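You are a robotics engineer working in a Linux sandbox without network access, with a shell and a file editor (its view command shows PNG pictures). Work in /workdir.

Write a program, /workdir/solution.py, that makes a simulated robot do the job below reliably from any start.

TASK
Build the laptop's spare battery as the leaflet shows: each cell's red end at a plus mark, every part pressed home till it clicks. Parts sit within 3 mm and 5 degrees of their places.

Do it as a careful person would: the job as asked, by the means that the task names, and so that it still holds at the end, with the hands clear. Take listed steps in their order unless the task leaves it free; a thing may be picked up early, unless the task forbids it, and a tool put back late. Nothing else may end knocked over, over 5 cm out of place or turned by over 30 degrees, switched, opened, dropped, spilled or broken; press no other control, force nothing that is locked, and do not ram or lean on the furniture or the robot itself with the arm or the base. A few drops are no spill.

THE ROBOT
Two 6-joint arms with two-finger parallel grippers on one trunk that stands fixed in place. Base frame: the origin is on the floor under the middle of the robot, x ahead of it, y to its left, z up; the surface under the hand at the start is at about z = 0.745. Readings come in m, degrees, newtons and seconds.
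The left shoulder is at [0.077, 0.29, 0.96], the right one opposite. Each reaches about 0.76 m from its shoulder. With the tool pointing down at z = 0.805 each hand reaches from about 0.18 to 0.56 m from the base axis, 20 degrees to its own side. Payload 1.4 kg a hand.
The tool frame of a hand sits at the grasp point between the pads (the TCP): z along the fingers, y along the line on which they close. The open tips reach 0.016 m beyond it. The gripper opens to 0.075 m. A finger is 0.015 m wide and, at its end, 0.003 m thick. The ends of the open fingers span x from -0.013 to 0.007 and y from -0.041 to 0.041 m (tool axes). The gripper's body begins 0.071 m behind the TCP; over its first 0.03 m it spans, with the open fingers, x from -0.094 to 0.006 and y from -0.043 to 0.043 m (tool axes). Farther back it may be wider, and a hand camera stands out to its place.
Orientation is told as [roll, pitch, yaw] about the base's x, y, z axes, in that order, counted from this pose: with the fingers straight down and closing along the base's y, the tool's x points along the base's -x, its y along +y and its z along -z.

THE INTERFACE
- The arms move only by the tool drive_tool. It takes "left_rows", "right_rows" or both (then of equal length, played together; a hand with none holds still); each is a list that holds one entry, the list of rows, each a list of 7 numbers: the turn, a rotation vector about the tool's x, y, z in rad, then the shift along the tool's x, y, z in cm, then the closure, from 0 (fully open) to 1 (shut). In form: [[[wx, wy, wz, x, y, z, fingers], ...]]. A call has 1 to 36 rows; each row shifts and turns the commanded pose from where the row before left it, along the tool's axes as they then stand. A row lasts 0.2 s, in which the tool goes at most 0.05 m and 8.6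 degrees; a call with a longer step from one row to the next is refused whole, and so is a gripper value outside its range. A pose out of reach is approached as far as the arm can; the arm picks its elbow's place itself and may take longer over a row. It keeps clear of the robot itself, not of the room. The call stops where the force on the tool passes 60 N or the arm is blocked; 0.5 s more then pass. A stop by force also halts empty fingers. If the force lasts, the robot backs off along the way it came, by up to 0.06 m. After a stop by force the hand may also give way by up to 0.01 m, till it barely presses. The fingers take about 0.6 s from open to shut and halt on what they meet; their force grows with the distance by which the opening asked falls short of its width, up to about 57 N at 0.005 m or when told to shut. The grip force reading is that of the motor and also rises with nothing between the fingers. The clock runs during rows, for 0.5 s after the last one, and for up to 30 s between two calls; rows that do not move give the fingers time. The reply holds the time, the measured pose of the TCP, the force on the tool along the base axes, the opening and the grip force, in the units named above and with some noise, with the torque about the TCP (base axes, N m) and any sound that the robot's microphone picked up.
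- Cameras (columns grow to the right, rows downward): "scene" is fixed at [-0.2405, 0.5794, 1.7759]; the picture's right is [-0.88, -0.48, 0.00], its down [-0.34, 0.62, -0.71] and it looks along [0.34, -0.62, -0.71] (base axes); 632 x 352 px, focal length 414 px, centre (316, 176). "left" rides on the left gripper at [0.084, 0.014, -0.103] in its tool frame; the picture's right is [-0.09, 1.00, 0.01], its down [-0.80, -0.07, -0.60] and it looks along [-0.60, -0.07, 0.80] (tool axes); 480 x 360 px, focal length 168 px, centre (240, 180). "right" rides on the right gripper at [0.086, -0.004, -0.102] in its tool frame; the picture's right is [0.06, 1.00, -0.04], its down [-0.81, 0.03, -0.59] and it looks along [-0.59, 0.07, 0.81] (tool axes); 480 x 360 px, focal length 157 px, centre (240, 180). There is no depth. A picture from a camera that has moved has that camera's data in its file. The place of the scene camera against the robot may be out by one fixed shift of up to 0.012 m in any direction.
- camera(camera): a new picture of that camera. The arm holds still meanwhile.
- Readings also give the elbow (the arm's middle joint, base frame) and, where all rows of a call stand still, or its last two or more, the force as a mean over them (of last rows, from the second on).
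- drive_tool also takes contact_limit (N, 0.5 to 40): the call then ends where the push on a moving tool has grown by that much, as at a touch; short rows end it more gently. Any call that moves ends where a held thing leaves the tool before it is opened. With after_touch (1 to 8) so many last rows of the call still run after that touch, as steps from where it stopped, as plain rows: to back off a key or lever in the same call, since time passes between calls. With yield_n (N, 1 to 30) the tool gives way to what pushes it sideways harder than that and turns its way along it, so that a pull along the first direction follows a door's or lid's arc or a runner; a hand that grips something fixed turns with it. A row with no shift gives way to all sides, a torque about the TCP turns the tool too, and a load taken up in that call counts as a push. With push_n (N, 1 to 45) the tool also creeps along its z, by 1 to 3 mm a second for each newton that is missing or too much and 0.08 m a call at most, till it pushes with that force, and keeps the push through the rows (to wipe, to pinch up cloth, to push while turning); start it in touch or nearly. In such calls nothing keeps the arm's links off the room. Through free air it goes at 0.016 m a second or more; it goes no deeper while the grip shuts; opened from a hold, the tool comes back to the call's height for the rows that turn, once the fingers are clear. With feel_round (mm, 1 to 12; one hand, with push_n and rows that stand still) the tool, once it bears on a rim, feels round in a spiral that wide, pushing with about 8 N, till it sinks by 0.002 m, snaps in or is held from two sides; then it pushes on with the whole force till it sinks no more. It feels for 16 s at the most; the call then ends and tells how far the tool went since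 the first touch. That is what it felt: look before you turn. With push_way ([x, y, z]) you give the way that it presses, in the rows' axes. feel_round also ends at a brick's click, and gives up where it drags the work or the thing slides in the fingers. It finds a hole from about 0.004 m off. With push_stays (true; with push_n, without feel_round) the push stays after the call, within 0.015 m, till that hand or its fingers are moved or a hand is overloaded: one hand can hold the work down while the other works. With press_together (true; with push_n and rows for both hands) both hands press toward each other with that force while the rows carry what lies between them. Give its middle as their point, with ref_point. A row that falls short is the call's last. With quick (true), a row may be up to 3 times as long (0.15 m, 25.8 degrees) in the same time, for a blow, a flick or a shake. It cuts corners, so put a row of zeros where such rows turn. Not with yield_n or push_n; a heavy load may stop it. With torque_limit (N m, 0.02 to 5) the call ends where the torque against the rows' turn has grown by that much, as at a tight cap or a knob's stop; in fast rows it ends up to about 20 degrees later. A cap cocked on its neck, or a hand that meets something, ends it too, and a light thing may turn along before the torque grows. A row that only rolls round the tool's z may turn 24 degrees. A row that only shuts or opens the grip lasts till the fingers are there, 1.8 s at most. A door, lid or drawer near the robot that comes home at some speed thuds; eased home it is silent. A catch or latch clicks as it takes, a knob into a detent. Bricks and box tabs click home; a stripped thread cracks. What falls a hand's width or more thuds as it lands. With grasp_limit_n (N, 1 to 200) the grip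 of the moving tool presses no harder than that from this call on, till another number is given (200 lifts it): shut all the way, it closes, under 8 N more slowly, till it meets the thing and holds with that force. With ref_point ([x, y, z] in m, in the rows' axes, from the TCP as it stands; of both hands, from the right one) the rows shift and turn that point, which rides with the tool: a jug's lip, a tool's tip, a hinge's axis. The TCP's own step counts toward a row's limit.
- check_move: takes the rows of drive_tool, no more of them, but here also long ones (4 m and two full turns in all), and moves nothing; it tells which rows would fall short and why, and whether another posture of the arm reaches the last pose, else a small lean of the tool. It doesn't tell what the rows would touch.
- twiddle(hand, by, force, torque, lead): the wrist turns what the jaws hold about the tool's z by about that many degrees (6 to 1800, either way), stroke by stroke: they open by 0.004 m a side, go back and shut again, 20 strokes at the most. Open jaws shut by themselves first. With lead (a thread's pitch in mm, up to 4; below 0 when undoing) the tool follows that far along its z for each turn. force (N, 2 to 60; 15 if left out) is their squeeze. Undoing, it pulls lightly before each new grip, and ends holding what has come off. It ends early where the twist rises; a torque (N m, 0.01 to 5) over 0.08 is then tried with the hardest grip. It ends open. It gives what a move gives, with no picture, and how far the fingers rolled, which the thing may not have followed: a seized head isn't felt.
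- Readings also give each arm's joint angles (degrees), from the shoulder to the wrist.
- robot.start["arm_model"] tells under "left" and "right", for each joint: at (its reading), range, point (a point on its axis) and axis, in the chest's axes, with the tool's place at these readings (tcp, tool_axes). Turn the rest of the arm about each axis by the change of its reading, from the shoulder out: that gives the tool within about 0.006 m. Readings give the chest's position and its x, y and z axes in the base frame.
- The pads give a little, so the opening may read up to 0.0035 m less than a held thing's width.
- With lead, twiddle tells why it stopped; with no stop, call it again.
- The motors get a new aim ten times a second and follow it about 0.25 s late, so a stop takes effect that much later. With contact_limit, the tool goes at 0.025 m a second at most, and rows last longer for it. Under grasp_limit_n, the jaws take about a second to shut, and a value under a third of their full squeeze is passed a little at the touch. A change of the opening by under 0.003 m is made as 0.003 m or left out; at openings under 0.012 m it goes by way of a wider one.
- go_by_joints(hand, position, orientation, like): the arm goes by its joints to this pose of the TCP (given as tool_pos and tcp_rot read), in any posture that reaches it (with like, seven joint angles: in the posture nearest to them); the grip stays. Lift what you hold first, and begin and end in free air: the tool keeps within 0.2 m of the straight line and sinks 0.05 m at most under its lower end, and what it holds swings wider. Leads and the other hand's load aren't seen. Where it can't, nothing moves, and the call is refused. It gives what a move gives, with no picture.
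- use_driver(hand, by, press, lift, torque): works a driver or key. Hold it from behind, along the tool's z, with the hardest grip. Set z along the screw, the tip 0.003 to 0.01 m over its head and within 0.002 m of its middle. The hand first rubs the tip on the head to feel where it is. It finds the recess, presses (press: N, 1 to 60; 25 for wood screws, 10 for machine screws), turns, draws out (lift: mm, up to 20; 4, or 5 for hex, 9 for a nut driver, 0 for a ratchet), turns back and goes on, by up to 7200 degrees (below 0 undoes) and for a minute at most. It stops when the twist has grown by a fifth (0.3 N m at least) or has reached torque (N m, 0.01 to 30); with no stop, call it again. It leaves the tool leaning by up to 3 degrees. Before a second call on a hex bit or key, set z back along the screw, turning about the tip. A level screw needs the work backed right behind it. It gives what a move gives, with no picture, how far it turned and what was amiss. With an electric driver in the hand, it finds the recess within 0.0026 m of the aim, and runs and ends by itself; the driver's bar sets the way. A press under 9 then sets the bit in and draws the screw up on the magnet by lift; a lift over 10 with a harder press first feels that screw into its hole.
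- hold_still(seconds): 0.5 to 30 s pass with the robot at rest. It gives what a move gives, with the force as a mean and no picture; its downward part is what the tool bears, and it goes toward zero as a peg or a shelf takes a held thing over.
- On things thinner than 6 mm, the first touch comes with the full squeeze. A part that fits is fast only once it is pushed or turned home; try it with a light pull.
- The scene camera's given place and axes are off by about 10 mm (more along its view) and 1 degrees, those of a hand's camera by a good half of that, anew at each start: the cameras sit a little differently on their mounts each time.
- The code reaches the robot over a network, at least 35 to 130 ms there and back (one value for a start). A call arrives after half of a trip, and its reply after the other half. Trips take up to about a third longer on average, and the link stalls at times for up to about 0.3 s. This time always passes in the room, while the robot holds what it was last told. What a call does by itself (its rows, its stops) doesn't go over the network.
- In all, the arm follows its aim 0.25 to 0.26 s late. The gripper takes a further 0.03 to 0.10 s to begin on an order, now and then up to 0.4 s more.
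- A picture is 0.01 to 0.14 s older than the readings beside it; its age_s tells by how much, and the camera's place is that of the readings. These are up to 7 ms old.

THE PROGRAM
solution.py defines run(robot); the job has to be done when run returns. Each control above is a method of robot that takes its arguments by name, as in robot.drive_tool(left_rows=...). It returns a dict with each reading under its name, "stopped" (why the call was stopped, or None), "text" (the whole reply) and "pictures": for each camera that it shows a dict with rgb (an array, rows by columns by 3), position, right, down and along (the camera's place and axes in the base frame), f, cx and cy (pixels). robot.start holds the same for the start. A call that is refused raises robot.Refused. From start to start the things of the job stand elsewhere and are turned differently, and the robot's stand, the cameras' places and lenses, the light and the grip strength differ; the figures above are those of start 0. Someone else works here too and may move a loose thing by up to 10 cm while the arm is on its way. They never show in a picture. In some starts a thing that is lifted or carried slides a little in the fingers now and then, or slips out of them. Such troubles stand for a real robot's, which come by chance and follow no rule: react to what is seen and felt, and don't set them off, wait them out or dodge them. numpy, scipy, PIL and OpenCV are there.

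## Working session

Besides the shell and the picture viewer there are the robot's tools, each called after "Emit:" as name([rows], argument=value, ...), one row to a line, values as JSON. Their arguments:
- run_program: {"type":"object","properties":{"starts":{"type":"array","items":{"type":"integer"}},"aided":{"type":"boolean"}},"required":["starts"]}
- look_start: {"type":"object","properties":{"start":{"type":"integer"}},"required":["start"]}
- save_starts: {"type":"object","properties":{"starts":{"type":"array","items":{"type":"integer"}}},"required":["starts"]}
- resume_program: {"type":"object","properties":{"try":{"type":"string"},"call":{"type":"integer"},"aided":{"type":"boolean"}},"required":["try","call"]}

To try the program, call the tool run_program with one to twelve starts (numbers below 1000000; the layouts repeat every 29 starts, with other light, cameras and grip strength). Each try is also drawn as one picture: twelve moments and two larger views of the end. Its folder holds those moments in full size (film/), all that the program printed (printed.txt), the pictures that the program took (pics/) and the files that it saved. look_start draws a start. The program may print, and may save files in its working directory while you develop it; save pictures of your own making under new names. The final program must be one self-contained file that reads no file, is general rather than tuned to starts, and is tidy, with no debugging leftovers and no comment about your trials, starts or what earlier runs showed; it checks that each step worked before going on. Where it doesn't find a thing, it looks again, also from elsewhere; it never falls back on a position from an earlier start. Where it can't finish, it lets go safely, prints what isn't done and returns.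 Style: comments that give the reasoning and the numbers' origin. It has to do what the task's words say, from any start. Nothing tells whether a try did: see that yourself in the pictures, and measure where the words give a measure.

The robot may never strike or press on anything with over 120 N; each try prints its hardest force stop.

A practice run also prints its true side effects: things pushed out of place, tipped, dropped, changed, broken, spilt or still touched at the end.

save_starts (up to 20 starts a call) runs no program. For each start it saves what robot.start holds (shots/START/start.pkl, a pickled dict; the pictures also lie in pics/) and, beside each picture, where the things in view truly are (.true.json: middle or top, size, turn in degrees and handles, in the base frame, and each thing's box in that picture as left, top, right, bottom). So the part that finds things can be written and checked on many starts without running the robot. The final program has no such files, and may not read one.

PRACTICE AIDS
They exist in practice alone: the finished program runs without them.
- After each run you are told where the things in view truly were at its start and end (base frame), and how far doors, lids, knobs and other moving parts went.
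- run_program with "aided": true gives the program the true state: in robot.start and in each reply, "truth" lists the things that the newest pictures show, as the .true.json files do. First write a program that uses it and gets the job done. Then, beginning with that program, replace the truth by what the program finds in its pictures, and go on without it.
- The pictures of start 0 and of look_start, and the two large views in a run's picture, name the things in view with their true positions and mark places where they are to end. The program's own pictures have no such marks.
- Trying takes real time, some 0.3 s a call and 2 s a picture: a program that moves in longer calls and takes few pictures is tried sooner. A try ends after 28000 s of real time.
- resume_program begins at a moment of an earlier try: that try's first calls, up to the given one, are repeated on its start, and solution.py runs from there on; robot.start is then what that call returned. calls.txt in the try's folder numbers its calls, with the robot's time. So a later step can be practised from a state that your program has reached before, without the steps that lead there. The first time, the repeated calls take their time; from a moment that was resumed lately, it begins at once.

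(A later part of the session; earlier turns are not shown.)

Emit:
run_program(starts=[270,271,272,273,274,275,276,277,278,279,280,281])

```text
start 270: the program ran to its end; ended at 4892 s after 1713 calls; force stops 0; side effects: none; picture: runs/065_start270/film.png
truly, at the start (base frame, m): battery cell middle [0.327, 0.248, 0.764], turned 86.0 degrees; battery cell middle [0.384, 0.244, 0.764], turned -94.0 degrees; battery cell middle [0.488, 0.244, 0.764], turned 141.0 degrees; battery cell middle [0.345, 0.17, 0.764], turned -87.0 degrees; battery cell middle [0.378, 0.157, 0.764], turned -94.0 degrees; battery cell middle [0.497, 0.088, 0.764], turned -8.0 degrees; guard board middle [0.446, -0.289, 0.762], turned -22.0 degrees; battery connector middle [0.211, -0.358, 0.762], turned 166.0 degrees; battery lid middle [0.459, -0.409, 0.764], turned -24.0 degrees; battery shell middle [0.416, -0.068, 0.767], turned -94.0 degrees; teal battery work board middle [0.379, -0.064, 0.751], turned -94.0 degrees
truly, at the end (base frame, m): battery cell middle [0.403, -0.047, 0.77], turned -94.0 degrees; battery cell middle [0.433, 0.02, 0.77], turned -95.0 degrees; battery cell middle [0.397, -0.116, 0.77], turned -94.0 degrees; battery cell middle [0.422, -0.118, 0.77], turned -95.0 degrees; battery cell middle [0.408, 0.022, 0.77], turned -95.0 degrees; battery cell middle [0.427, -0.049, 0.77], turned -96.0 degrees; guard board middle [0.405, -0.162, 0.772], turned -94.0 degrees; battery connector middle [0.169, -0.295, 0.755], turned -163.0 degrees; battery lid middle [0.459, -0.409, 0.764], turned -24.0 degrees
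Setback with the cell: stopped in row 1 (left hand): the held thing left the tool.
Setback with the cell: the cell is not where it was.
Setback with the connector: stopped in row 1 (right hand): the held thing left the tool.
Setback with the connector: no hand can take the connector where it lies.
Setback with the connector: no hand can take the connector where it lies.
Setback with the connector: no hand can take the connector where it lies.
Setback with the connector: no connector was found.
Setback with the connector: no connector was found.
Setback with the connector: no connector was found.
Setback with the connector: no connector was found.
Setback with the connector: the fingers did not close on the connector.
Setback with the connector: no connector was found.
Stopped: ten moves did not bring the connector home.  Not fitted: connector, lid

start 271: the program ran to its end; ended at 1135 s after 766 calls; force stops 0; side effects: none; picture: runs/065_start271/film.png
truly, at the start (base frame, m): battery cell middle [0.398, 0.282, 0.77], turned -95.0 degrees; battery cell middle [0.456, 0.276, 0.77], turned 85.0 degrees; battery cell middle [0.58, 0.275, 0.77], turned 115.0 degrees; battery cell middle [0.316, 0.143, 0.77], turned -76.0 degrees; battery cell middle [0.484, 0.263, 0.77], turned -90.0 degrees; battery cell middle [0.606, 0.158, 0.77], turned 175.0 degrees; guard board middle [0.361, -0.375, 0.769], turned 164.0 degrees; battery connector middle [0.288, -0.285, 0.768], turned -112.0 degrees; battery lid middle [0.498, -0.287, 0.77], turned 162.0 degrees; teal battery work board middle [0.444, -0.027, 0.758], turned -95.0 degrees; battery shell middle [0.482, -0.03, 0.77], turned -95.0 degrees
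truly, at the end (base frame, m): battery cell middle [0.502, 0.053, 0.773], turned -95.0 degrees; battery cell middle [0.465, -0.076, 0.773], turned -95.0 degrees; battery connector middle [0.471, -0.139, 0.773], turned -95.0 degrees; battery lid middle [0.482, -0.03, 0.776], turned -95.0 degrees
The battery is built: every part has clicked home.

start 272: the program ran to its end; ended at 1049 s after 797 calls; force stops 0; side effects: none; picture: runs/065_start272/film.png
truly, at the start (base frame, m): battery cell middle [0.329, 0.31, 0.76], turned 137.0 degrees; battery cell middle [0.446, 0.288, 0.76], turned 89.0 degrees; battery cell middle [0.512, 0.349, 0.76], turned -3.0 degrees; battery cell middle [0.377, 0.243, 0.76], turned -26.0 degrees; battery cell middle [0.445, 0.2, 0.76], turned -91.0 degrees; battery cell middle [0.51, 0.161, 0.76], turned -168.0 degrees; guard board middle [0.397, -0.317, 0.758], turned 81.0 degrees; battery connector middle [0.442, -0.259, 0.758], turned 46.0 degrees; battery lid middle [0.558, -0.296, 0.76], turned -118.0 degrees; teal battery work board middle [0.456, -0.019, 0.748], turned -91.0 degrees; battery shell middle [0.493, -0.02, 0.76], turned -91.0 degrees
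truly, at the end (base frame, m): battery cell middle [0.482, 0.067, 0.763], turned -90.0 degrees; battery cell middle [0.506, 0.066, 0.763], turned -91.0 degrees; battery cell middle [0.482, 0.0, 0.763], turned -91.0 degrees; battery cell middle [0.506, 0.0, 0.763], turned -91.0 degrees; battery cell middle [0.481, -0.066, 0.763], turned -90.0 degrees; battery lid middle [0.493, -0.018, 0.766], turned -91.0 degrees
The battery is built: every part has clicked home.

start 273: the program ran to its end; ended at 1085 s after 764 calls; force stops 1, the hardest at 60 N; side effects: none; picture: runs/065_start273/film.png
truly, at the start (base frame, m): battery cell middle [0.296, 0.416, 0.772], turned -138.0 degrees; battery cell middle [0.364, 0.441, 0.772], turned -49.0 degrees; battery cell middle [0.501, 0.422, 0.772], turned 73.0 degrees; battery cell middle [0.264, 0.351, 0.772], turned -164.0 degrees; battery cell middle [0.337, 0.246, 0.772], turned 138.0 degrees; battery cell middle [0.462, 0.285, 0.775], turned -173.0 degrees; guard board middle [0.324, -0.239, 0.77], turned 153.0 degrees; battery connector middle [0.567, -0.197, 0.77], turned -80.0 degrees; battery lid middle [0.553, -0.128, 0.772], turned -167.0 degrees; teal battery work board middle [0.416, 0.085, 0.76], turned -84.0 degrees; battery shell middle [0.455, 0.089, 0.771], turned -84.0 degrees
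truly, at the end (base frame, m): battery cell middle [0.439, 0.105, 0.774], turned -84.0 degrees; battery cell middle [0.462, 0.108, 0.774], turned -84.0 degrees; battery cell middle [0.446, 0.042, 0.774], turned -84.0 degrees; battery cell middle [0.469, 0.044, 0.774], turned -85.0 degrees; battery cell middle [0.433, 0.169, 0.774], turned -83.0 degrees; guard board middle [0.462, 0.001, 0.776], turned -83.0 degrees; battery connector middle [0.464, -0.017, 0.775], turned -83.0 degrees; battery lid middle [0.453, 0.089, 0.777], turned -84.0 degrees
Setback with the cell: stopped in row 6 (left hand): the held thing left the tool.
Setback with the cell: the cell is not where it was.
The battery is built: every part has clicked home.

start 274: the program ran to its end; ended at 1077 s after 753 calls; force stops 0; side effects: none; picture: runs/065_start274/film.png
truly, at the start (base frame, m): battery cell middle [0.262, 0.252, 0.756], turned -155.0 degrees; battery cell middle [0.381, 0.297, 0.756], turned 48.0 degrees; battery cell middle [0.48, 0.166, 0.756], turned -148.0 degrees; battery cell middle [0.238, 0.132, 0.756], turned 134.0 degrees; battery cell middle [0.357, 0.144, 0.756], turned -97.0 degrees; battery cell middle [0.414, 0.083, 0.756], turned 64.0 degrees; guard board middle [0.336, -0.295, 0.754], turned -14.0 degrees; battery lid middle [0.456, -0.335, 0.756], turned -138.0 degrees; battery shell middle [0.383, -0.078, 0.756], turned -97.0 degrees; teal battery work board middle [0.346, -0.074, 0.744], turned -97.0 degrees; battery leaflet middle [0.698, -0.01, 0.869], turned -109.0 degrees
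truly, at the end (base frame, m): battery cell middle [0.381, 0.009, 0.759], turned -97.0 degrees; battery cell middle [0.398, -0.061, 0.759], turned -98.0 degrees; battery cell middle [0.365, -0.125, 0.759], turned -96.0 degrees; battery cell middle [0.373, -0.058, 0.76], turned -96.0 degrees; battery cell middle [0.406, 0.006, 0.76], turned -97.0 degrees; battery cell middle [0.39, -0.128, 0.759], turned -97.0 degrees; guard board middle [0.372, -0.171, 0.761], turned -97.0 degrees; battery connector middle [0.37, -0.189, 0.76], turned -97.0 degrees; battery lid middle [0.383, -0.078, 0.763], turned -97.0 degrees
Setback with the cell: the cell is not where it was.
Setback with the lid: stopped in row 1 (right hand): the held thing left the tool.
The battery is built: every part has clicked home.

start 275: the program ran to its end; ended at 1061 s after 723 calls; force stops 0; side effects: none; picture: runs/065_start275/film.png
truly, at the start (base frame, m): battery cell middle [0.377, 0.263, 0.774], turned 6.0 degrees; battery cell middle [0.368, 0.192, 0.774], turned -98.0 degrees; battery cell middle [0.534, 0.191, 0.774], turned 75.0 degrees; battery cell middle [0.326, 0.101, 0.774], turned 85.0 degrees; battery cell middle [0.359, 0.102, 0.774], turned 88.0 degrees; battery cell middle [0.501, 0.073, 0.774], turned -157.0 degrees; guard board middle [0.312, -0.448, 0.772], turned 72.0 degrees; battery connector middle [0.234, -0.34, 0.772], turned 14.0 degrees; battery lid middle [0.422, -0.417, 0.774], turned 53.0 degrees; battery shell middle [0.413, -0.131, 0.774], turned -95.0 degrees; teal battery work board middle [0.376, -0.127, 0.762], turned -95.0 degrees; battery leaflet middle [0.717, -0.185, 0.887], turned -97.0 degrees
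truly, at the end (base frame, m): battery cell middle [0.409, -0.041, 0.777], turned -94.0 degrees; battery cell middle [0.428, -0.11, 0.777], turned -95.0 degrees; battery cell middle [0.433, -0.044, 0.777], turned -95.0 degrees; guard board middle [0.406, -0.219, 0.778], turned -95.0 degrees; battery lid middle [0.414, -0.127, 0.78], turned -95.0 degrees; battery shell middle [0.414, -0.127, 0.774], turned -95.0 degrees; teal battery work board middle [0.376, -0.127, 0.762], turned -95.0 degrees
The battery is built: every part has clicked home.

start 276: the program ran to its end; ended at 1089 s after 753 calls; force stops 0; side effects: none; picture: runs/065_start276/film.png
truly, at the start (base frame, m): battery cell middle [0.443, 0.407, 0.763], turned 178.0 degrees; battery cell middle [0.515, 0.359, 0.763], turned -96.0 degrees; battery cell middle [0.632, 0.292, 0.763], turned 63.0 degrees; battery cell middle [0.387, 0.317, 0.763], turned 21.0 degrees; battery cell middle [0.507, 0.271, 0.763], turned -96.0 degrees; battery cell middle [0.6, 0.213, 0.763], turned -28.0 degrees; guard board middle [0.34, -0.241, 0.762], turned -22.0 degrees; battery connector middle [0.497, -0.196, 0.762], turned 84.0 degrees; battery lid middle [0.493, -0.303, 0.764], turned 165.0 degrees; water bottle middle [0.128, 0.758, 0.956], turned 19.0 degrees; teal battery work board middle [0.5, 0.049, 0.751], turned -96.0 degrees; battery shell middle [0.54, 0.047, 0.765], turned -96.0 degrees
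truly, at the end (base frame, m): battery lid middle [0.541, 0.055, 0.772], turned -95.0 degrees
The battery is built: every part has clicked home.

start 277: the program ran to its end; ended at 1109 s after 739 calls; force stops 0; side effects: none; picture: runs/065_start277/film.png
truly, at the start (base frame, m): battery cell middle [0.234, 0.241, 0.76], turned -126.0 degrees; battery cell middle [0.347, 0.247, 0.76], turned 87.0 degrees; battery cell middle [0.429, 0.29, 0.76], turned 119.0 degrees; battery cell middle [0.238, 0.125, 0.76], turned -86.0 degrees; battery cell middle [0.343, 0.157, 0.76], turned 87.0 degrees; battery cell middle [0.409, 0.087, 0.76], turned 169.0 degrees; guard board middle [0.311, -0.259, 0.759], turned 99.0 degrees; battery connector middle [0.217, -0.277, 0.758], turned 59.0 degrees; battery lid middle [0.43, -0.375, 0.76], turned -145.0 degrees; teal battery work board middle [0.346, -0.066, 0.748], turned -93.0 degrees; battery shell middle [0.384, -0.068, 0.76], turned -93.0 degrees; battery leaflet middle [0.693, 0.021, 0.874], turned -114.0 degrees
truly, at the end (base frame, m): battery cell middle [0.37, -0.108, 0.763], turned -94.0 degrees; battery connector middle [0.378, -0.17, 0.763], turned -93.0 degrees; battery lid middle [0.385, -0.062, 0.766], turned -94.0 degrees
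Setback with the lid: the lid is not where it was.
The battery is built: every part has clicked home.

start 278: the program ran to its end; ended at 1205 s after 814 calls; force stops 0; side effects: none; picture: runs/065_start278/film.png
truly, at the start (base frame, m): battery cell middle [0.258, 0.273, 0.774], turned 48.0 degrees; battery cell middle [0.383, 0.25, 0.774], turned -85.0 degrees; battery cell middle [0.474, 0.304, 0.774], turned -79.0 degrees; battery cell middle [0.268, 0.211, 0.774], turned -6.0 degrees; battery cell middle [0.39, 0.162, 0.774], turned -85.0 degrees; battery cell middle [0.479, 0.219, 0.774], turned 168.0 degrees; guard board middle [0.308, -0.296, 0.772], turned 76.0 degrees; battery connector middle [0.343, -0.264, 0.772], turned -163.0 degrees; battery lid middle [0.536, -0.262, 0.774], turned 69.0 degrees; teal battery work board middle [0.421, -0.057, 0.761], turned -85.0 degrees; battery shell middle [0.458, -0.051, 0.777], turned -85.0 degrees
truly, at the end (base frame, m): battery cell middle [0.45, -0.099, 0.781], turned -86.0 degrees; battery lid middle [0.459, -0.048, 0.784], turned -86.0 degrees
Setback with the cell: the cell is not where it was.
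Setback with the cell: the cell is not where it was.
The battery is built: every part has clicked home.

start 279: the program ran to its end; ended at 1129 s after 819 calls; force stops 0; side effects: none; picture: runs/065_start279/film.png
truly, at the start (base frame, m): battery cell middle [0.261, 0.347, 0.764], turned -124.0 degrees; battery cell middle [0.345, 0.409, 0.764], turned 45.0 degrees; battery cell middle [0.467, 0.406, 0.764], turned 123.0 degrees; battery cell middle [0.314, 0.196, 0.764], turned 13.0 degrees; battery cell middle [0.377, 0.262, 0.764], turned -85.0 degrees; battery cell middle [0.472, 0.351, 0.764], turned 169.0 degrees; guard board middle [0.323, -0.157, 0.762], turned -2.0 degrees; battery connector middle [0.381, -0.347, 0.762], turned 61.0 degrees; battery lid middle [0.405, -0.234, 0.764], turned 24.0 degrees; teal battery work board middle [0.411, 0.043, 0.752], turned -85.0 degrees; battery shell middle [0.449, 0.046, 0.764], turned -85.0 degrees
truly, at the end (base frame, m): battery lid middle [0.45, 0.049, 0.77], turned -85.0 degrees
Setback with the cell: stopped in row 6 (left hand): the held thing left the tool.
The battery is built: every part has clicked home.

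start 280: the program ran to its end; ended at 980 s after 694 calls; force stops 0; side effects: none; picture: runs/065_start280/film.png
truly, at the start (base frame, m): battery cell middle [0.245, 0.306, 0.76], turned 64.0 degrees; battery cell middle [0.352, 0.299, 0.76], turned -92.0 degrees; battery cell middle [0.457, 0.252, 0.76], turned 15.0 degrees; battery cell middle [0.254, 0.182, 0.76], turned 105.0 degrees; battery cell middle [0.349, 0.209, 0.76], turned -92.0 degrees; battery cell middle [0.478, 0.176, 0.76], turned 2.0 degrees; guard board middle [0.36, -0.303, 0.759], turned 129.0 degrees; battery connector middle [0.203, -0.276, 0.759], turned 180.0 degrees; battery lid middle [0.419, -0.277, 0.761], turned -81.0 degrees; battery shell middle [0.392, -0.017, 0.76], turned -92.0 degrees; teal battery work board middle [0.355, -0.015, 0.748], turned -92.0 degrees; battery leaflet middle [0.711, -0.11, 0.874], turned -77.0 degrees
truly, at the end (base frame, m): battery cell middle [0.381, 0.003, 0.763], turned -92.0 degrees; battery cell middle [0.383, 0.071, 0.763], turned -92.0 degrees; battery cell middle [0.406, 0.002, 0.763], turned -92.0 degrees; battery cell middle [0.379, -0.065, 0.763], turned -91.0 degrees; battery cell middle [0.408, 0.07, 0.763], turned -92.0 degrees; battery cell middle [0.403, -0.066, 0.763], turned -92.0 degrees; guard board middle [0.39, -0.11, 0.765], turned -92.0 degrees; battery connector middle [0.389, -0.129, 0.764], turned -92.0 degrees; battery lid middle [0.393, -0.016, 0.767], turned -92.0 degrees; water bottle middle [-0.059, 0.638, 0.952], turned -22.0 degrees
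The battery is built: every part has clicked home.

start 281: the program ran to its end; ended at 1090 s after 753 calls; force stops 0; side effects: none; picture: runs/065_start281/film.png
truly, at the start (base frame, m): battery cell middle [0.309, 0.279, 0.773], turned -178.0 degrees; battery cell middle [0.394, 0.292, 0.773], turned 87.0 degrees; battery cell middle [0.541, 0.251, 0.773], turned -84.0 degrees; battery cell middle [0.328, 0.163, 0.773], turned -56.0 degrees; battery cell middle [0.425, 0.137, 0.773], turned -86.0 degrees; battery cell middle [0.558, 0.168, 0.773], turned -30.0 degrees; guard board middle [0.378, -0.349, 0.771], turned -83.0 degrees; battery connector middle [0.365, -0.462, 0.771], turned -20.0 degrees; battery lid middle [0.566, -0.39, 0.773], turned 145.0 degrees; teal battery work board middle [0.454, -0.078, 0.761], turned -86.0 degrees; battery shell middle [0.492, -0.075, 0.773], turned -86.0 degrees
truly, at the end (base frame, m): battery cell middle [0.483, -0.124, 0.776], turned -86.0 degrees; battery cell middle [0.474, 0.009, 0.776], turned -85.0 degrees; battery cell middle [0.507, -0.122, 0.776], turned -86.0 degrees; battery cell middle [0.498, 0.01, 0.776], turned -86.0 degrees; battery cell middle [0.503, -0.056, 0.776], turned -86.0 degrees; battery cell middle [0.479, -0.057, 0.776], turned -86.0 degrees; battery lid middle [0.492, -0.075, 0.779], turned -86.0 degrees
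The battery is built: every part has clicked home.
```

```bash
cd /workdir && cmp solution.py dev/final_v4.py && echo same && wc -l solution.py && ls runs | tail -15 && ls runs/065_start270
```

```text
same
1750 solution.py
064_start267
064_start268
064_start269
065_start270
065_start271
065_start272
065_start273
065_start274
065_start275
065_start276
065_start277
065_start278
065_start279
065_start280
065_start281
calls.txt
film
film.png
pics
printed.txt
solution.py
```

View /workdir/runs/065_start270/film.png

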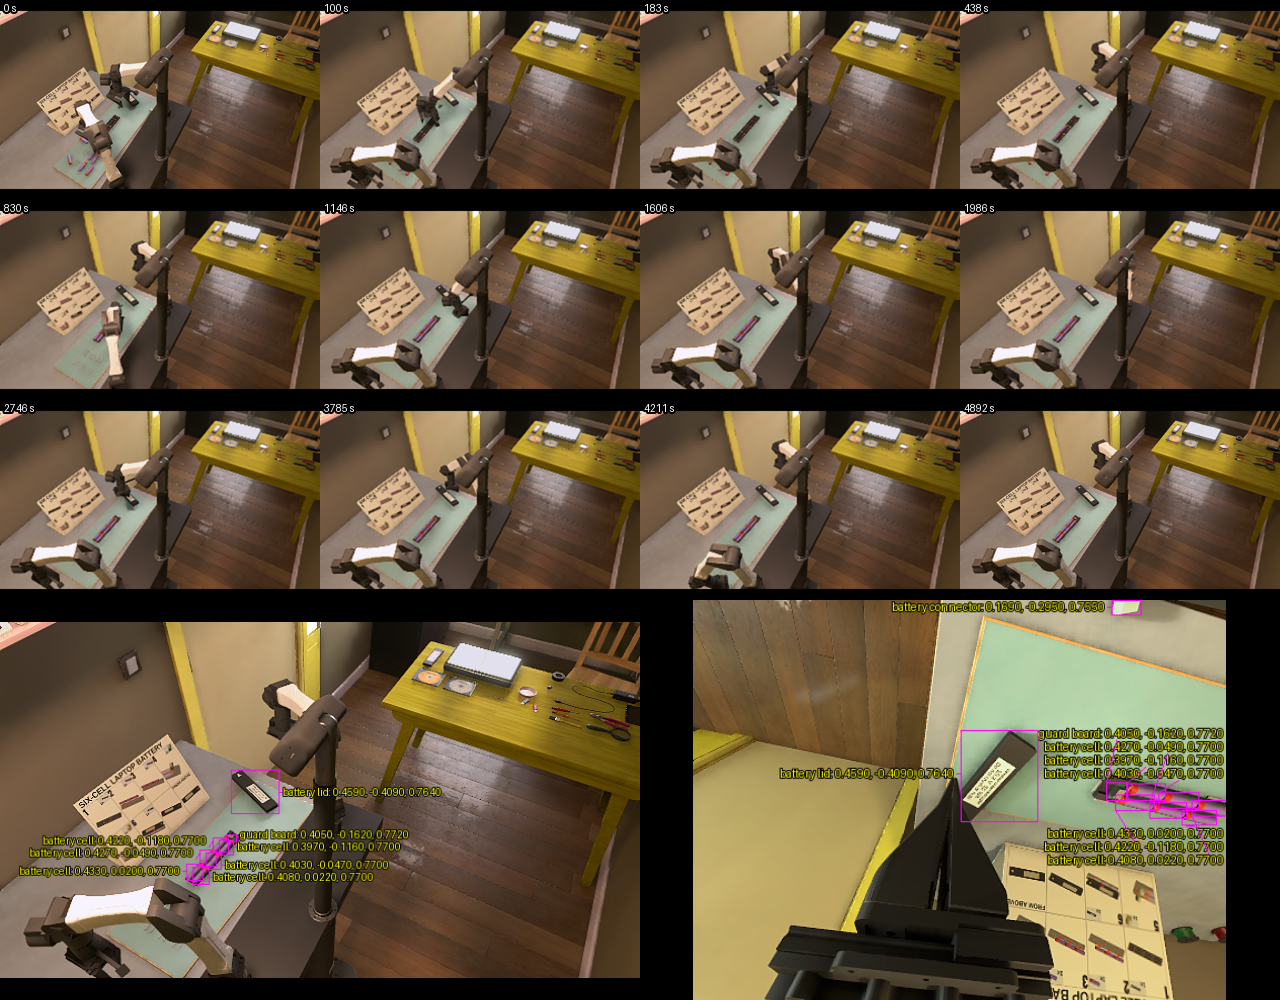

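```bash
cd /workdir && cat dev/chk.py; for s in 270 271 272 273 274 275 276 277 278 279 280 281; do echo "== $s"; cat runs/065_start$s/printed.txt | tail -12; done
```

```text
import sys,glob,cv2,json,numpy as np,re
ims=[];ends=[]
for d in sorted(glob.glob(f'runs/{sys.argv[1]}_*'),key=lambda d:int(d.split('start')[1])):
    F=sorted(glob.glob(d+'/pics/*.png'),key=lambda f:int(f.split('/')[-1].split('_')[0]))[-30:-2]
    def cells(f):
        b,g,r=cv2.imread(f)[170:250,215:275].astype(int).transpose(2,0,1);return (np.minimum(r,b)-g>12).sum()>300
    f=[f for f in F if cells(f)][-1]
    im=cv2.resize(cv2.imread(f)[90:270,165:325],None,fx=2,fy=2,interpolation=cv2.INTER_CUBIC)
    cv2.putText(im,d.split('_')[1],(3,16),0,.6,(255,255,255),2);ims.append(im)
    e=cv2.resize(cv2.imread(sorted(glob.glob(d+'/film/*.png'))[-1]),(480,300),interpolation=cv2.INTER_AREA)
    cv2.putText(e,d.split('_')[1],(3,16),0,.6,(255,255,255),2);ends.append(e)
cv2.imwrite('v/a.png',np.vstack([np.hstack(ims[i:i+6]) for i in range(0,12,6)]))
cv2.imwrite('v/b.png',np.vstack([np.hstack(ends[i:i+4]) for i in range(0,12,4)]))
== 270
Setback with the cell: the cell is not where it was.
Setback with the connector: stopped in row 1 (right hand): the held thing left the tool.
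Setback with the connector: no hand can take the connector where it lies.
Setback with the connector: no hand can take the connector where it lies.
Setback with the connector: no hand can take the connector where it lies.
Setback with the connector: no connector was found.
Setback with the connector: no connector was found.
Setback with the connector: no connector was found.
Setback with the connector: no connector was found.
Setback with the connector: the fingers did not close on the connector.
Setback with the connector: no connector was found.
Stopped: ten moves did not bring the connector home.  Not fitted: connector, lid
== 271
The battery is built: every part has clicked home.
== 272
The battery is built: every part has clicked home.
== 273
Setback with the cell: stopped in row 6 (left hand): the held thing left the tool.
Setback with the cell: the cell is not where it was.
The battery is built: every part has clicked home.
== 274
Setback with the cell: the cell is not where it was.
Setback with the lid: stopped in row 1 (right hand): the held thing left the tool.
The battery is built: every part has clicked home.
== 275
The battery is built: every part has clicked home.
== 276
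The battery is built: every part has clicked home.
== 277
Setback with the lid: the lid is not where it was.
The battery is built: every part has clicked home.
== 278
Setback with the cell: the cell is not where it was.
Setback with the cell: the cell is not where it was.
The battery is built: every part has clicked home.
== 279
Setback with the cell: stopped in row 6 (left hand): the held thing left the tool.
The battery is built: every part has clicked home.
== 280
The battery is built: every part has clicked home.
== 281
The battery is built: every part has clicked home.
```

```bash
cd /workdir && cat > dev/chk2.py <<'EOF'
import sys,glob,cv2,json,numpy as np,re
ims=[];ends=[]
for d in sorted(glob.glob(f'runs/{sys.argv[1]}_*'),key=lambda d:int(d.split('start')[1])):
    F=sorted(glob.glob(d+'/pics/*.png'),key=lambda f:int(f.split('/')[-1].split('_')[0]))[-30:-2]
    def cells(f):
        b,g,r=cv2.imread(f)[170:250,215:275].astype(int).transpose(2,0,1);return (np.minimum(r,b)-g>12).sum()>300
    f=[f for f in F if cells(f)]
    if f: im=cv2.resize(cv2.imread(f[-1])[90:270,165:325],None,fx=2,fy=2,interpolation=cv2.INTER_CUBIC)
    else: im=np.zeros((360,320,3),np.uint8)
    cv2.putText(im,d.split('_')[1],(3,16),0,.6,(255,255,255),2);ims.append(im)
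    e=cv2.resize(cv2.imread(sorted(glob.glob(d+'/film/*.png'))[-1]),(480,300),interpolation=cv2.INTER_AREA)
    cv2.putText(e,d.split('_')[1],(3,16),0,.6,(255,255,255),2);ends.append(e)
cv2.imwrite('v/a.png',np.vstack([np.hstack(ims[i:i+6]) for i in range(0,12,6)]))
cv2.imwrite('v/b.png',np.vstack([np.hstack(ends[i:i+4]) for i in range(0,12,4)]))
EOF
python3 dev/chk2.py 065; ls runs/065_start271/pics | wc -l; ls runs/065_start270/pics | wc -l; wc -l runs/065_start270/calls.txt
```

```text
222
926
1713 runs/065_start270/calls.txt
```

View /workdir/v/a.png

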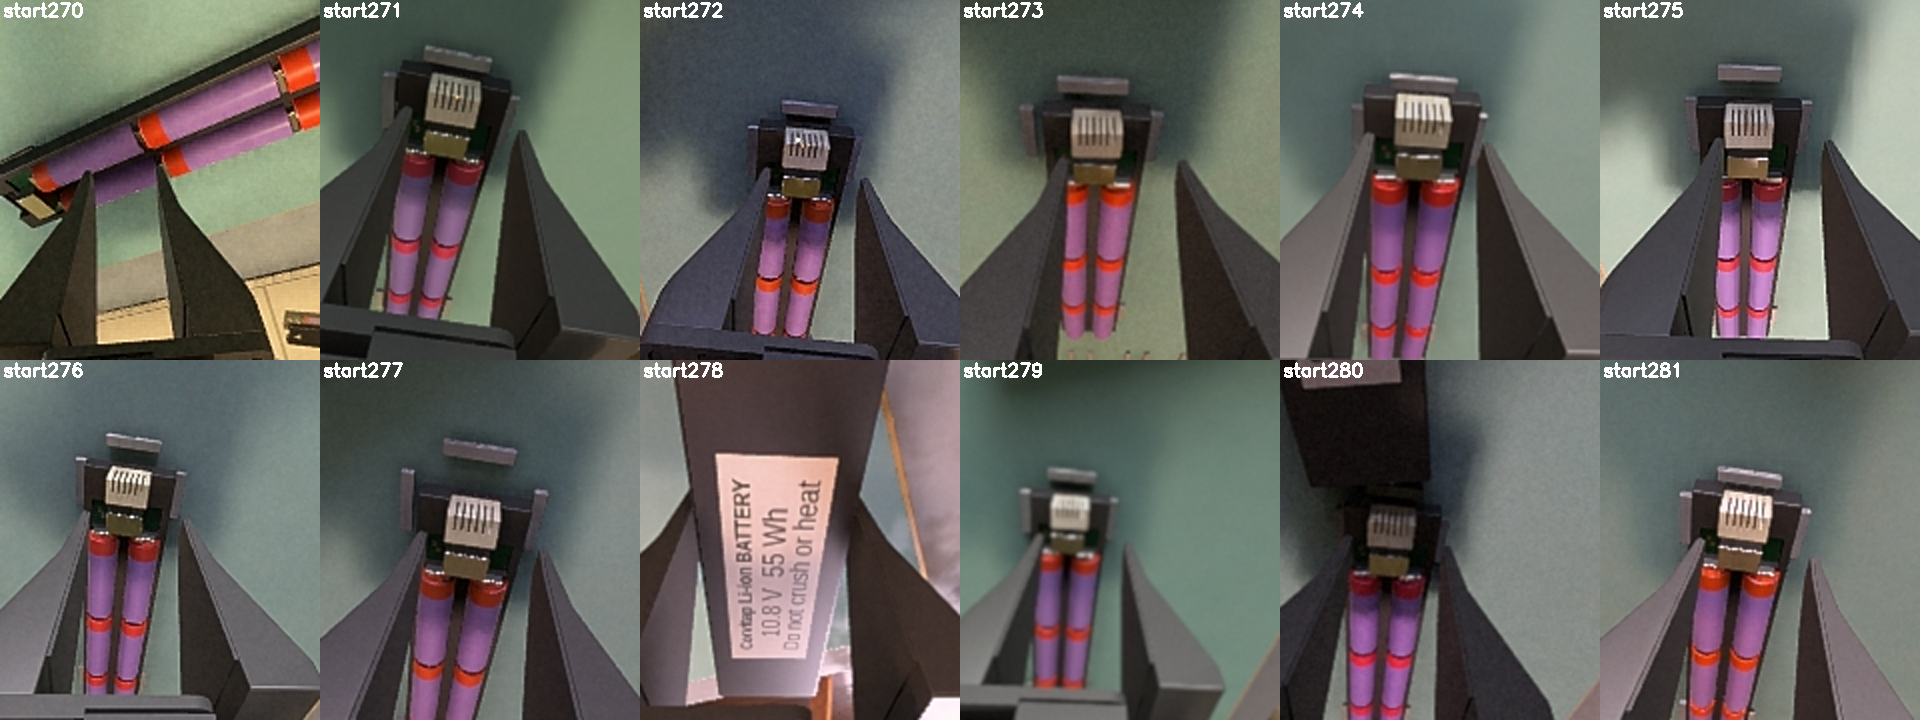

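View /workdir/v/b.png

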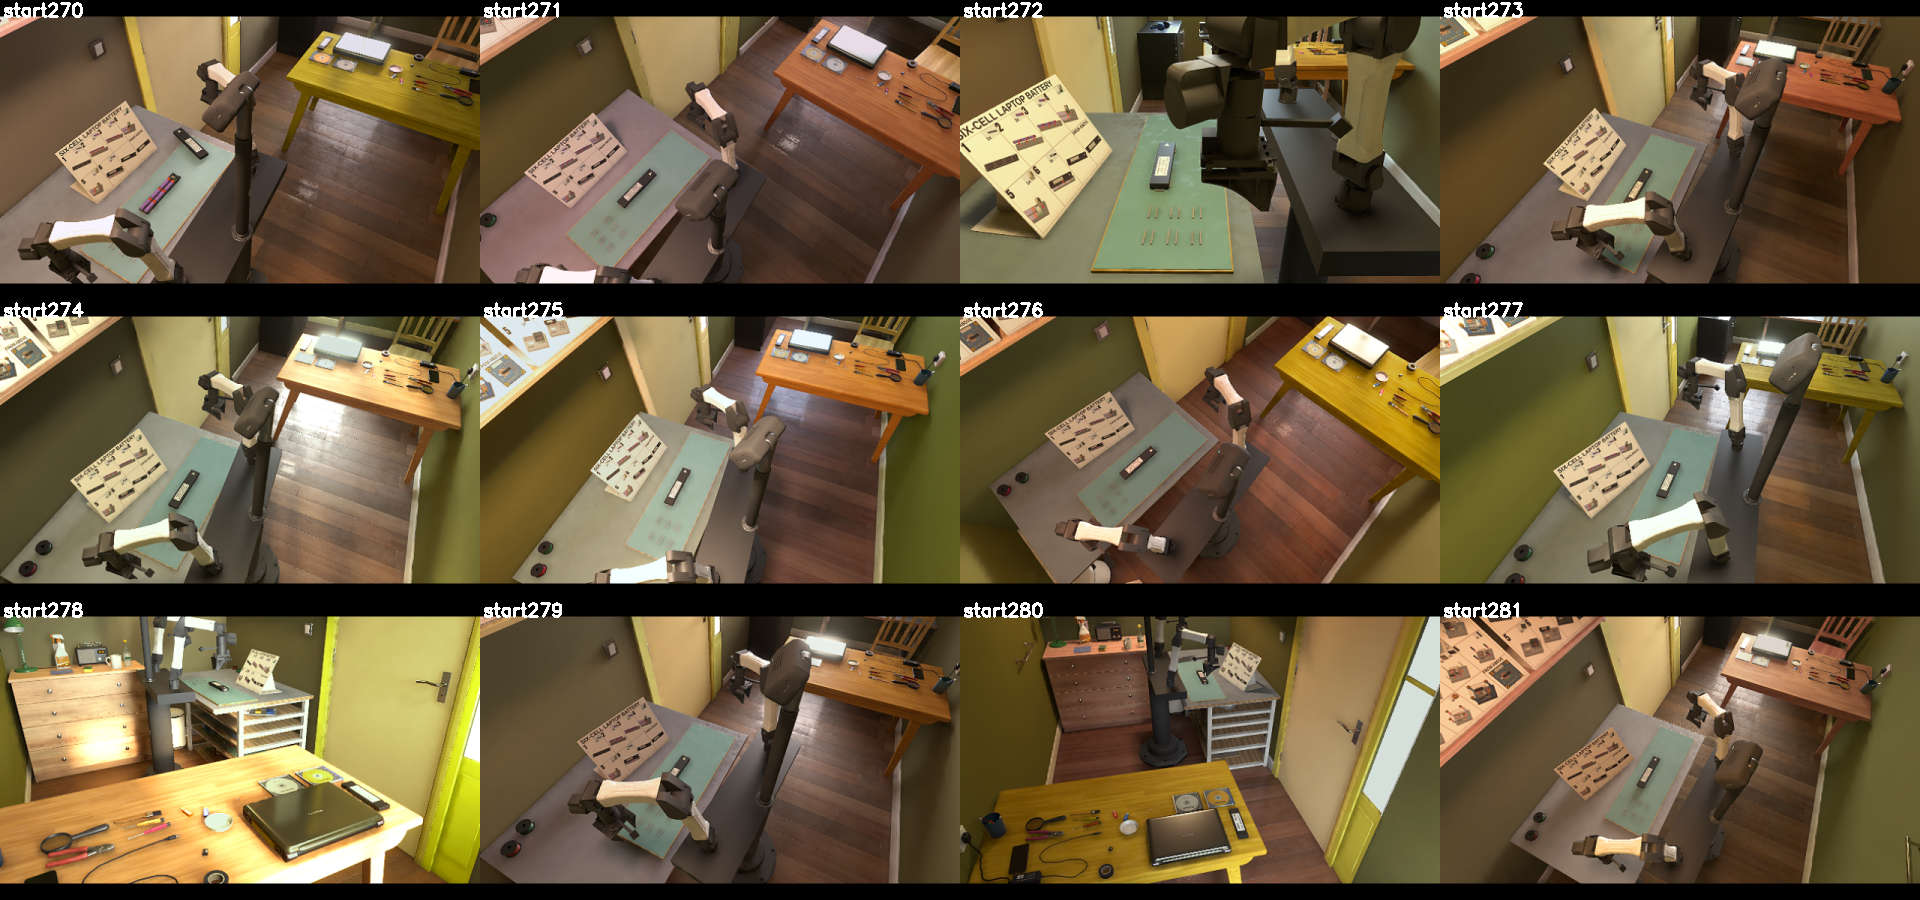

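```bash
cd /workdir && grep -n "left the tool" runs/065_start270/calls.txt | cut -c1-250; head -3 runs/065_start270/calls.txt | cut -c1-250; wc -l src/*.py
```

```text
1 3.4 s drive_tool
2 5.8 s drive_tool
3 5.9 s camera
  114 src/10_geometry.py
  120 src/20_shapes.py
  198 src/30_vision.py
  168 src/40_model.py
  218 src/50_arm.py
  122 src/60_find.py
  319 src/70_bench.py
  517 src/80_job.py
 1776 total
```

```bash
cd /workdir && grep -n "^def \|^class \|    def " solution.py
```

```text
26:class Trouble(Exception):
32:def skew(v):
36:def frame(axes, origin):
42:def shift(by):
46:def turn(vector):
52:def inverse(pose):
56:def carry(pose, points):
60:def turned(pose, vector):
65:def stepped(pose, step):
70:def step_between(a, b):
75:def straight(start, end, angle, length):
82:def adjoint(pose):
88:def doubt(pose, degrees, millimetres, axes=np.eye(4)):
95:def heading(vector):
99:def wrapped(angle):
103:def apart(a, b):
108:def raised(pose, millimetres):
131:def block(xs, ys, zs, material):
135:def about(middle, half):
139:def rod(sections, material):
144:def cell_bays():
149:def shell_solids(plus_ends=(1,) * 6):
169:def cell_solids():
175:def guard_solids():
181:def connector_solids():
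186:def lid_solids():
199:def finger_solids(opening):
209:class Shape:
212:    def __init__(self, solids, scale=1., gap=1.):
230:    def distance(self, points):
237:class View:
240:    def __init__(self, arm, picture):
247:    def place(self):
253:    def pixels(self, points):
257:    def rays(self, pixels):
261:    def inside(self, pixels):
264:    def colours(self, pixels, image=None):
269:    def trace(self, scene, pixels):
294:class Outline:
297:    def __init__(self, view, shape, pose, others=()):
333:    def contrast(self, before, after):
338:    def scores(self, steps):
345:    def thin_out(self, count):
350:    def edges(self, reach):
366:def seek(view, shape, pose, cov, others=(), tries=1500):
380:class Fit:
388:    def __init__(self, view, shape, guess, cov, others=(), first=None, reaches=(4, 3, 2, 1.5)):
411:def marks_match(view, shape, pose, mark, base, others=()):
435:class ArmModel:
448:    def __init__(self, sign, told_mount):
457:    def mount(self):
460:    def forward(self, joints):
471:    def backward(self, pose):
486:    def within_limits(self, pose):
495:    def torques(self, joints, point, force):
500:    def lead(self, joints, force):
504:    def hardest_push(self, pose):
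507:    def error_terms(self, joints, play):
512:    def true_pose(self, joints, play):
515:    def reading_for(self, pose):
520:    def margin(self, pose):
525:    def camera_slopes(self, view):
531:class Calibration:
537:    def __init__(self, models):
541:    def add(self, view, thing, fit):
546:    def add_fingers(self, view, fit):
549:    def equations(self):
574:    def things(self):
577:    def solve(self, rounds=3):
607:def hand_points(opening):
617:class Arm:
620:    def __init__(self, robot, side):
629:    def read_pose(self, reply):
634:    def told_camera(picture):
638:    def follow(self, reading):
643:    def read(self, reply):
651:    def pose(self):
654:    def outline(self, pose, opening=None):
659:    def body_gap(self, pose, opening=None):
669:    def look(self):
676:    def drive(self, commands, **options):
697:    def reset_command(self):
707:    def line(self, goal):
710:    def nudge(self, by, twist=np.zeros(3), pace=.004):
714:    def steer(self, goal, touch=4):
723:    def descend(self, goal, heights):
728:    def settle(self, goal, within):
734:    def lower(self, goal):
746:    def push(self, newtons, aside=0):
754:    def ease_off(self):
761:    def level(self, goal):
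767:    def withdraw(self, millimetres, way=Z):
778:    def creep_up(self, millimetres):
784:    def swing(self, goal, room):
789:        def polar(pose):
795:        def on_arc(share, pull):
811:    def set_opening(self, opening, **options):
833:class Thing:
836:    def __init__(self, kind, shape, pose, cov=None):
840:    def resting(self, up, place, yaw):
847:def features(view):
864:def shell_likeness(mean):
871:def lid_likeness(mean):
879:def cell_likeness(mean):
885:def contrasts(mean, feature, half, away):
892:def guard_likeness(mean):
896:def connector_likeness(mean):
911:def sweep(view, kind, board, scale, strictness=1):
923:        def mean(feature, xs, ys):
949:class Bench:
952:    def __init__(self, robot):
961:    def board(self):
965:    def unit(self):
969:    def shape_of(self, kind):
977:    def loose(self, kind):
980:    def besides(self, thing):
985:    def others(self, thing):
988:    def touches_shell(self, points, within=2):
991:    def learn(self, thing):
1002:    def room(self, arm, pose, opening=None):
1008:    def height(self, arm, pose):
1012:    def cross(self, arm, goal):
1021:    def park(self, arm):
1026:    def travel(self, arm, goal):
1033:    def look_at(self, arm, target, distance, yaw, lean=(0, 0)):
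1050:    def match(self, view, thing, cov):
1058:    def watch(self, view, thing, degrees=.3, millimetres=.6):
1067:    def places(self, view, kind, strictness=1):
1075:    def either_way(self, view, kind, shape, guess):
1080:    def census(self, view, kind):
1082:        def least_marks(fit):
1102:    def levels(self, spot):
1108:    def identify(self, arm, kind, place):
1148:    def lookouts(self, side):
1153:    def search(self, kind, near=None):
1155:        def turn_of(candidate):
1183:    def sight(self, view, thing, degrees, millimetres):
1190:    def measure_fingers(self, views):
1199:    def calibrate(self, arm):
1220:    def read_plus_marks(self):
1233:    def survey(self):
1273:class Grip:
1274:    def __init__(self, arm, axis, up, width, height, depth, tilt, aside=0, fits_shell=True):
1279:    def tool_at(self, pose, roll=0):
1284:class Tuck:
1287:    def __init__(self, thing, seat, way, roll):
1296:    def pose(self, height, along=0, leaning=1):
1302:def tilt_of(tool):
1307:def weakness(arm, tool):
1312:def release_pose(thing, spot, hold):
1321:class Job(Bench):
1324:    def __init__(self, robot):
1328:    def seats(self):
1336:    def grips(self, thing, aside=0):
1341:    def clearance(self, thing, tool, opening):
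1347:    def effort(self, thing, grip, tool):
1360:    def best_roll(self, thing, grip, pose):
1371:    def free_places(self, thing):
1380:    def spots(self, thing, up):
1387:    def release_effort(self, thing, grip, spot):
1394:    def best_tuck(self, thing, grip, seat):
1410:    def plan(self, thing, seat):
1415:        def reaches(grip):
1442:    def handiest(self, things, seat):
1451:    def confirm(self, view, thing, degrees=.3, millimetres=.6):
1457:    def forget(self, thing):
1461:    def watch_held(self, arm):
1474:    def pick(self, thing, grip, roll):
1514:    def release(self, arm, slack):
1525:    def set_down(self, arm, spot):
1539:    def find_seat(self, view, millimetres):
1547:    def tuck_in(self, arm, tuck, beyond):
1549:        def goal(*place):
1552:        def offset():
1579:    def insert(self, arm, tucks):
1587:    def bear_down(self, arm, newtons):
1592:    def push_home(self, arm, most):
1598:    def slide_back(self, arm):
1605:    def push_and_release(self, arm, tuck):
1621:    def lies_in(self, thing, seat):
1629:    def press(self, thing, seat):
1668:    def clicked(self):
1671:    def put_away(self, arm):
1684:    def advance(self, kind, seat):
1703:    def lying_at(self, kind, seat):
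1706:    def install(self, kind, seat):
1731:    def build(self):
1735:    def clear_hands(self):
1742:def run(robot):
```

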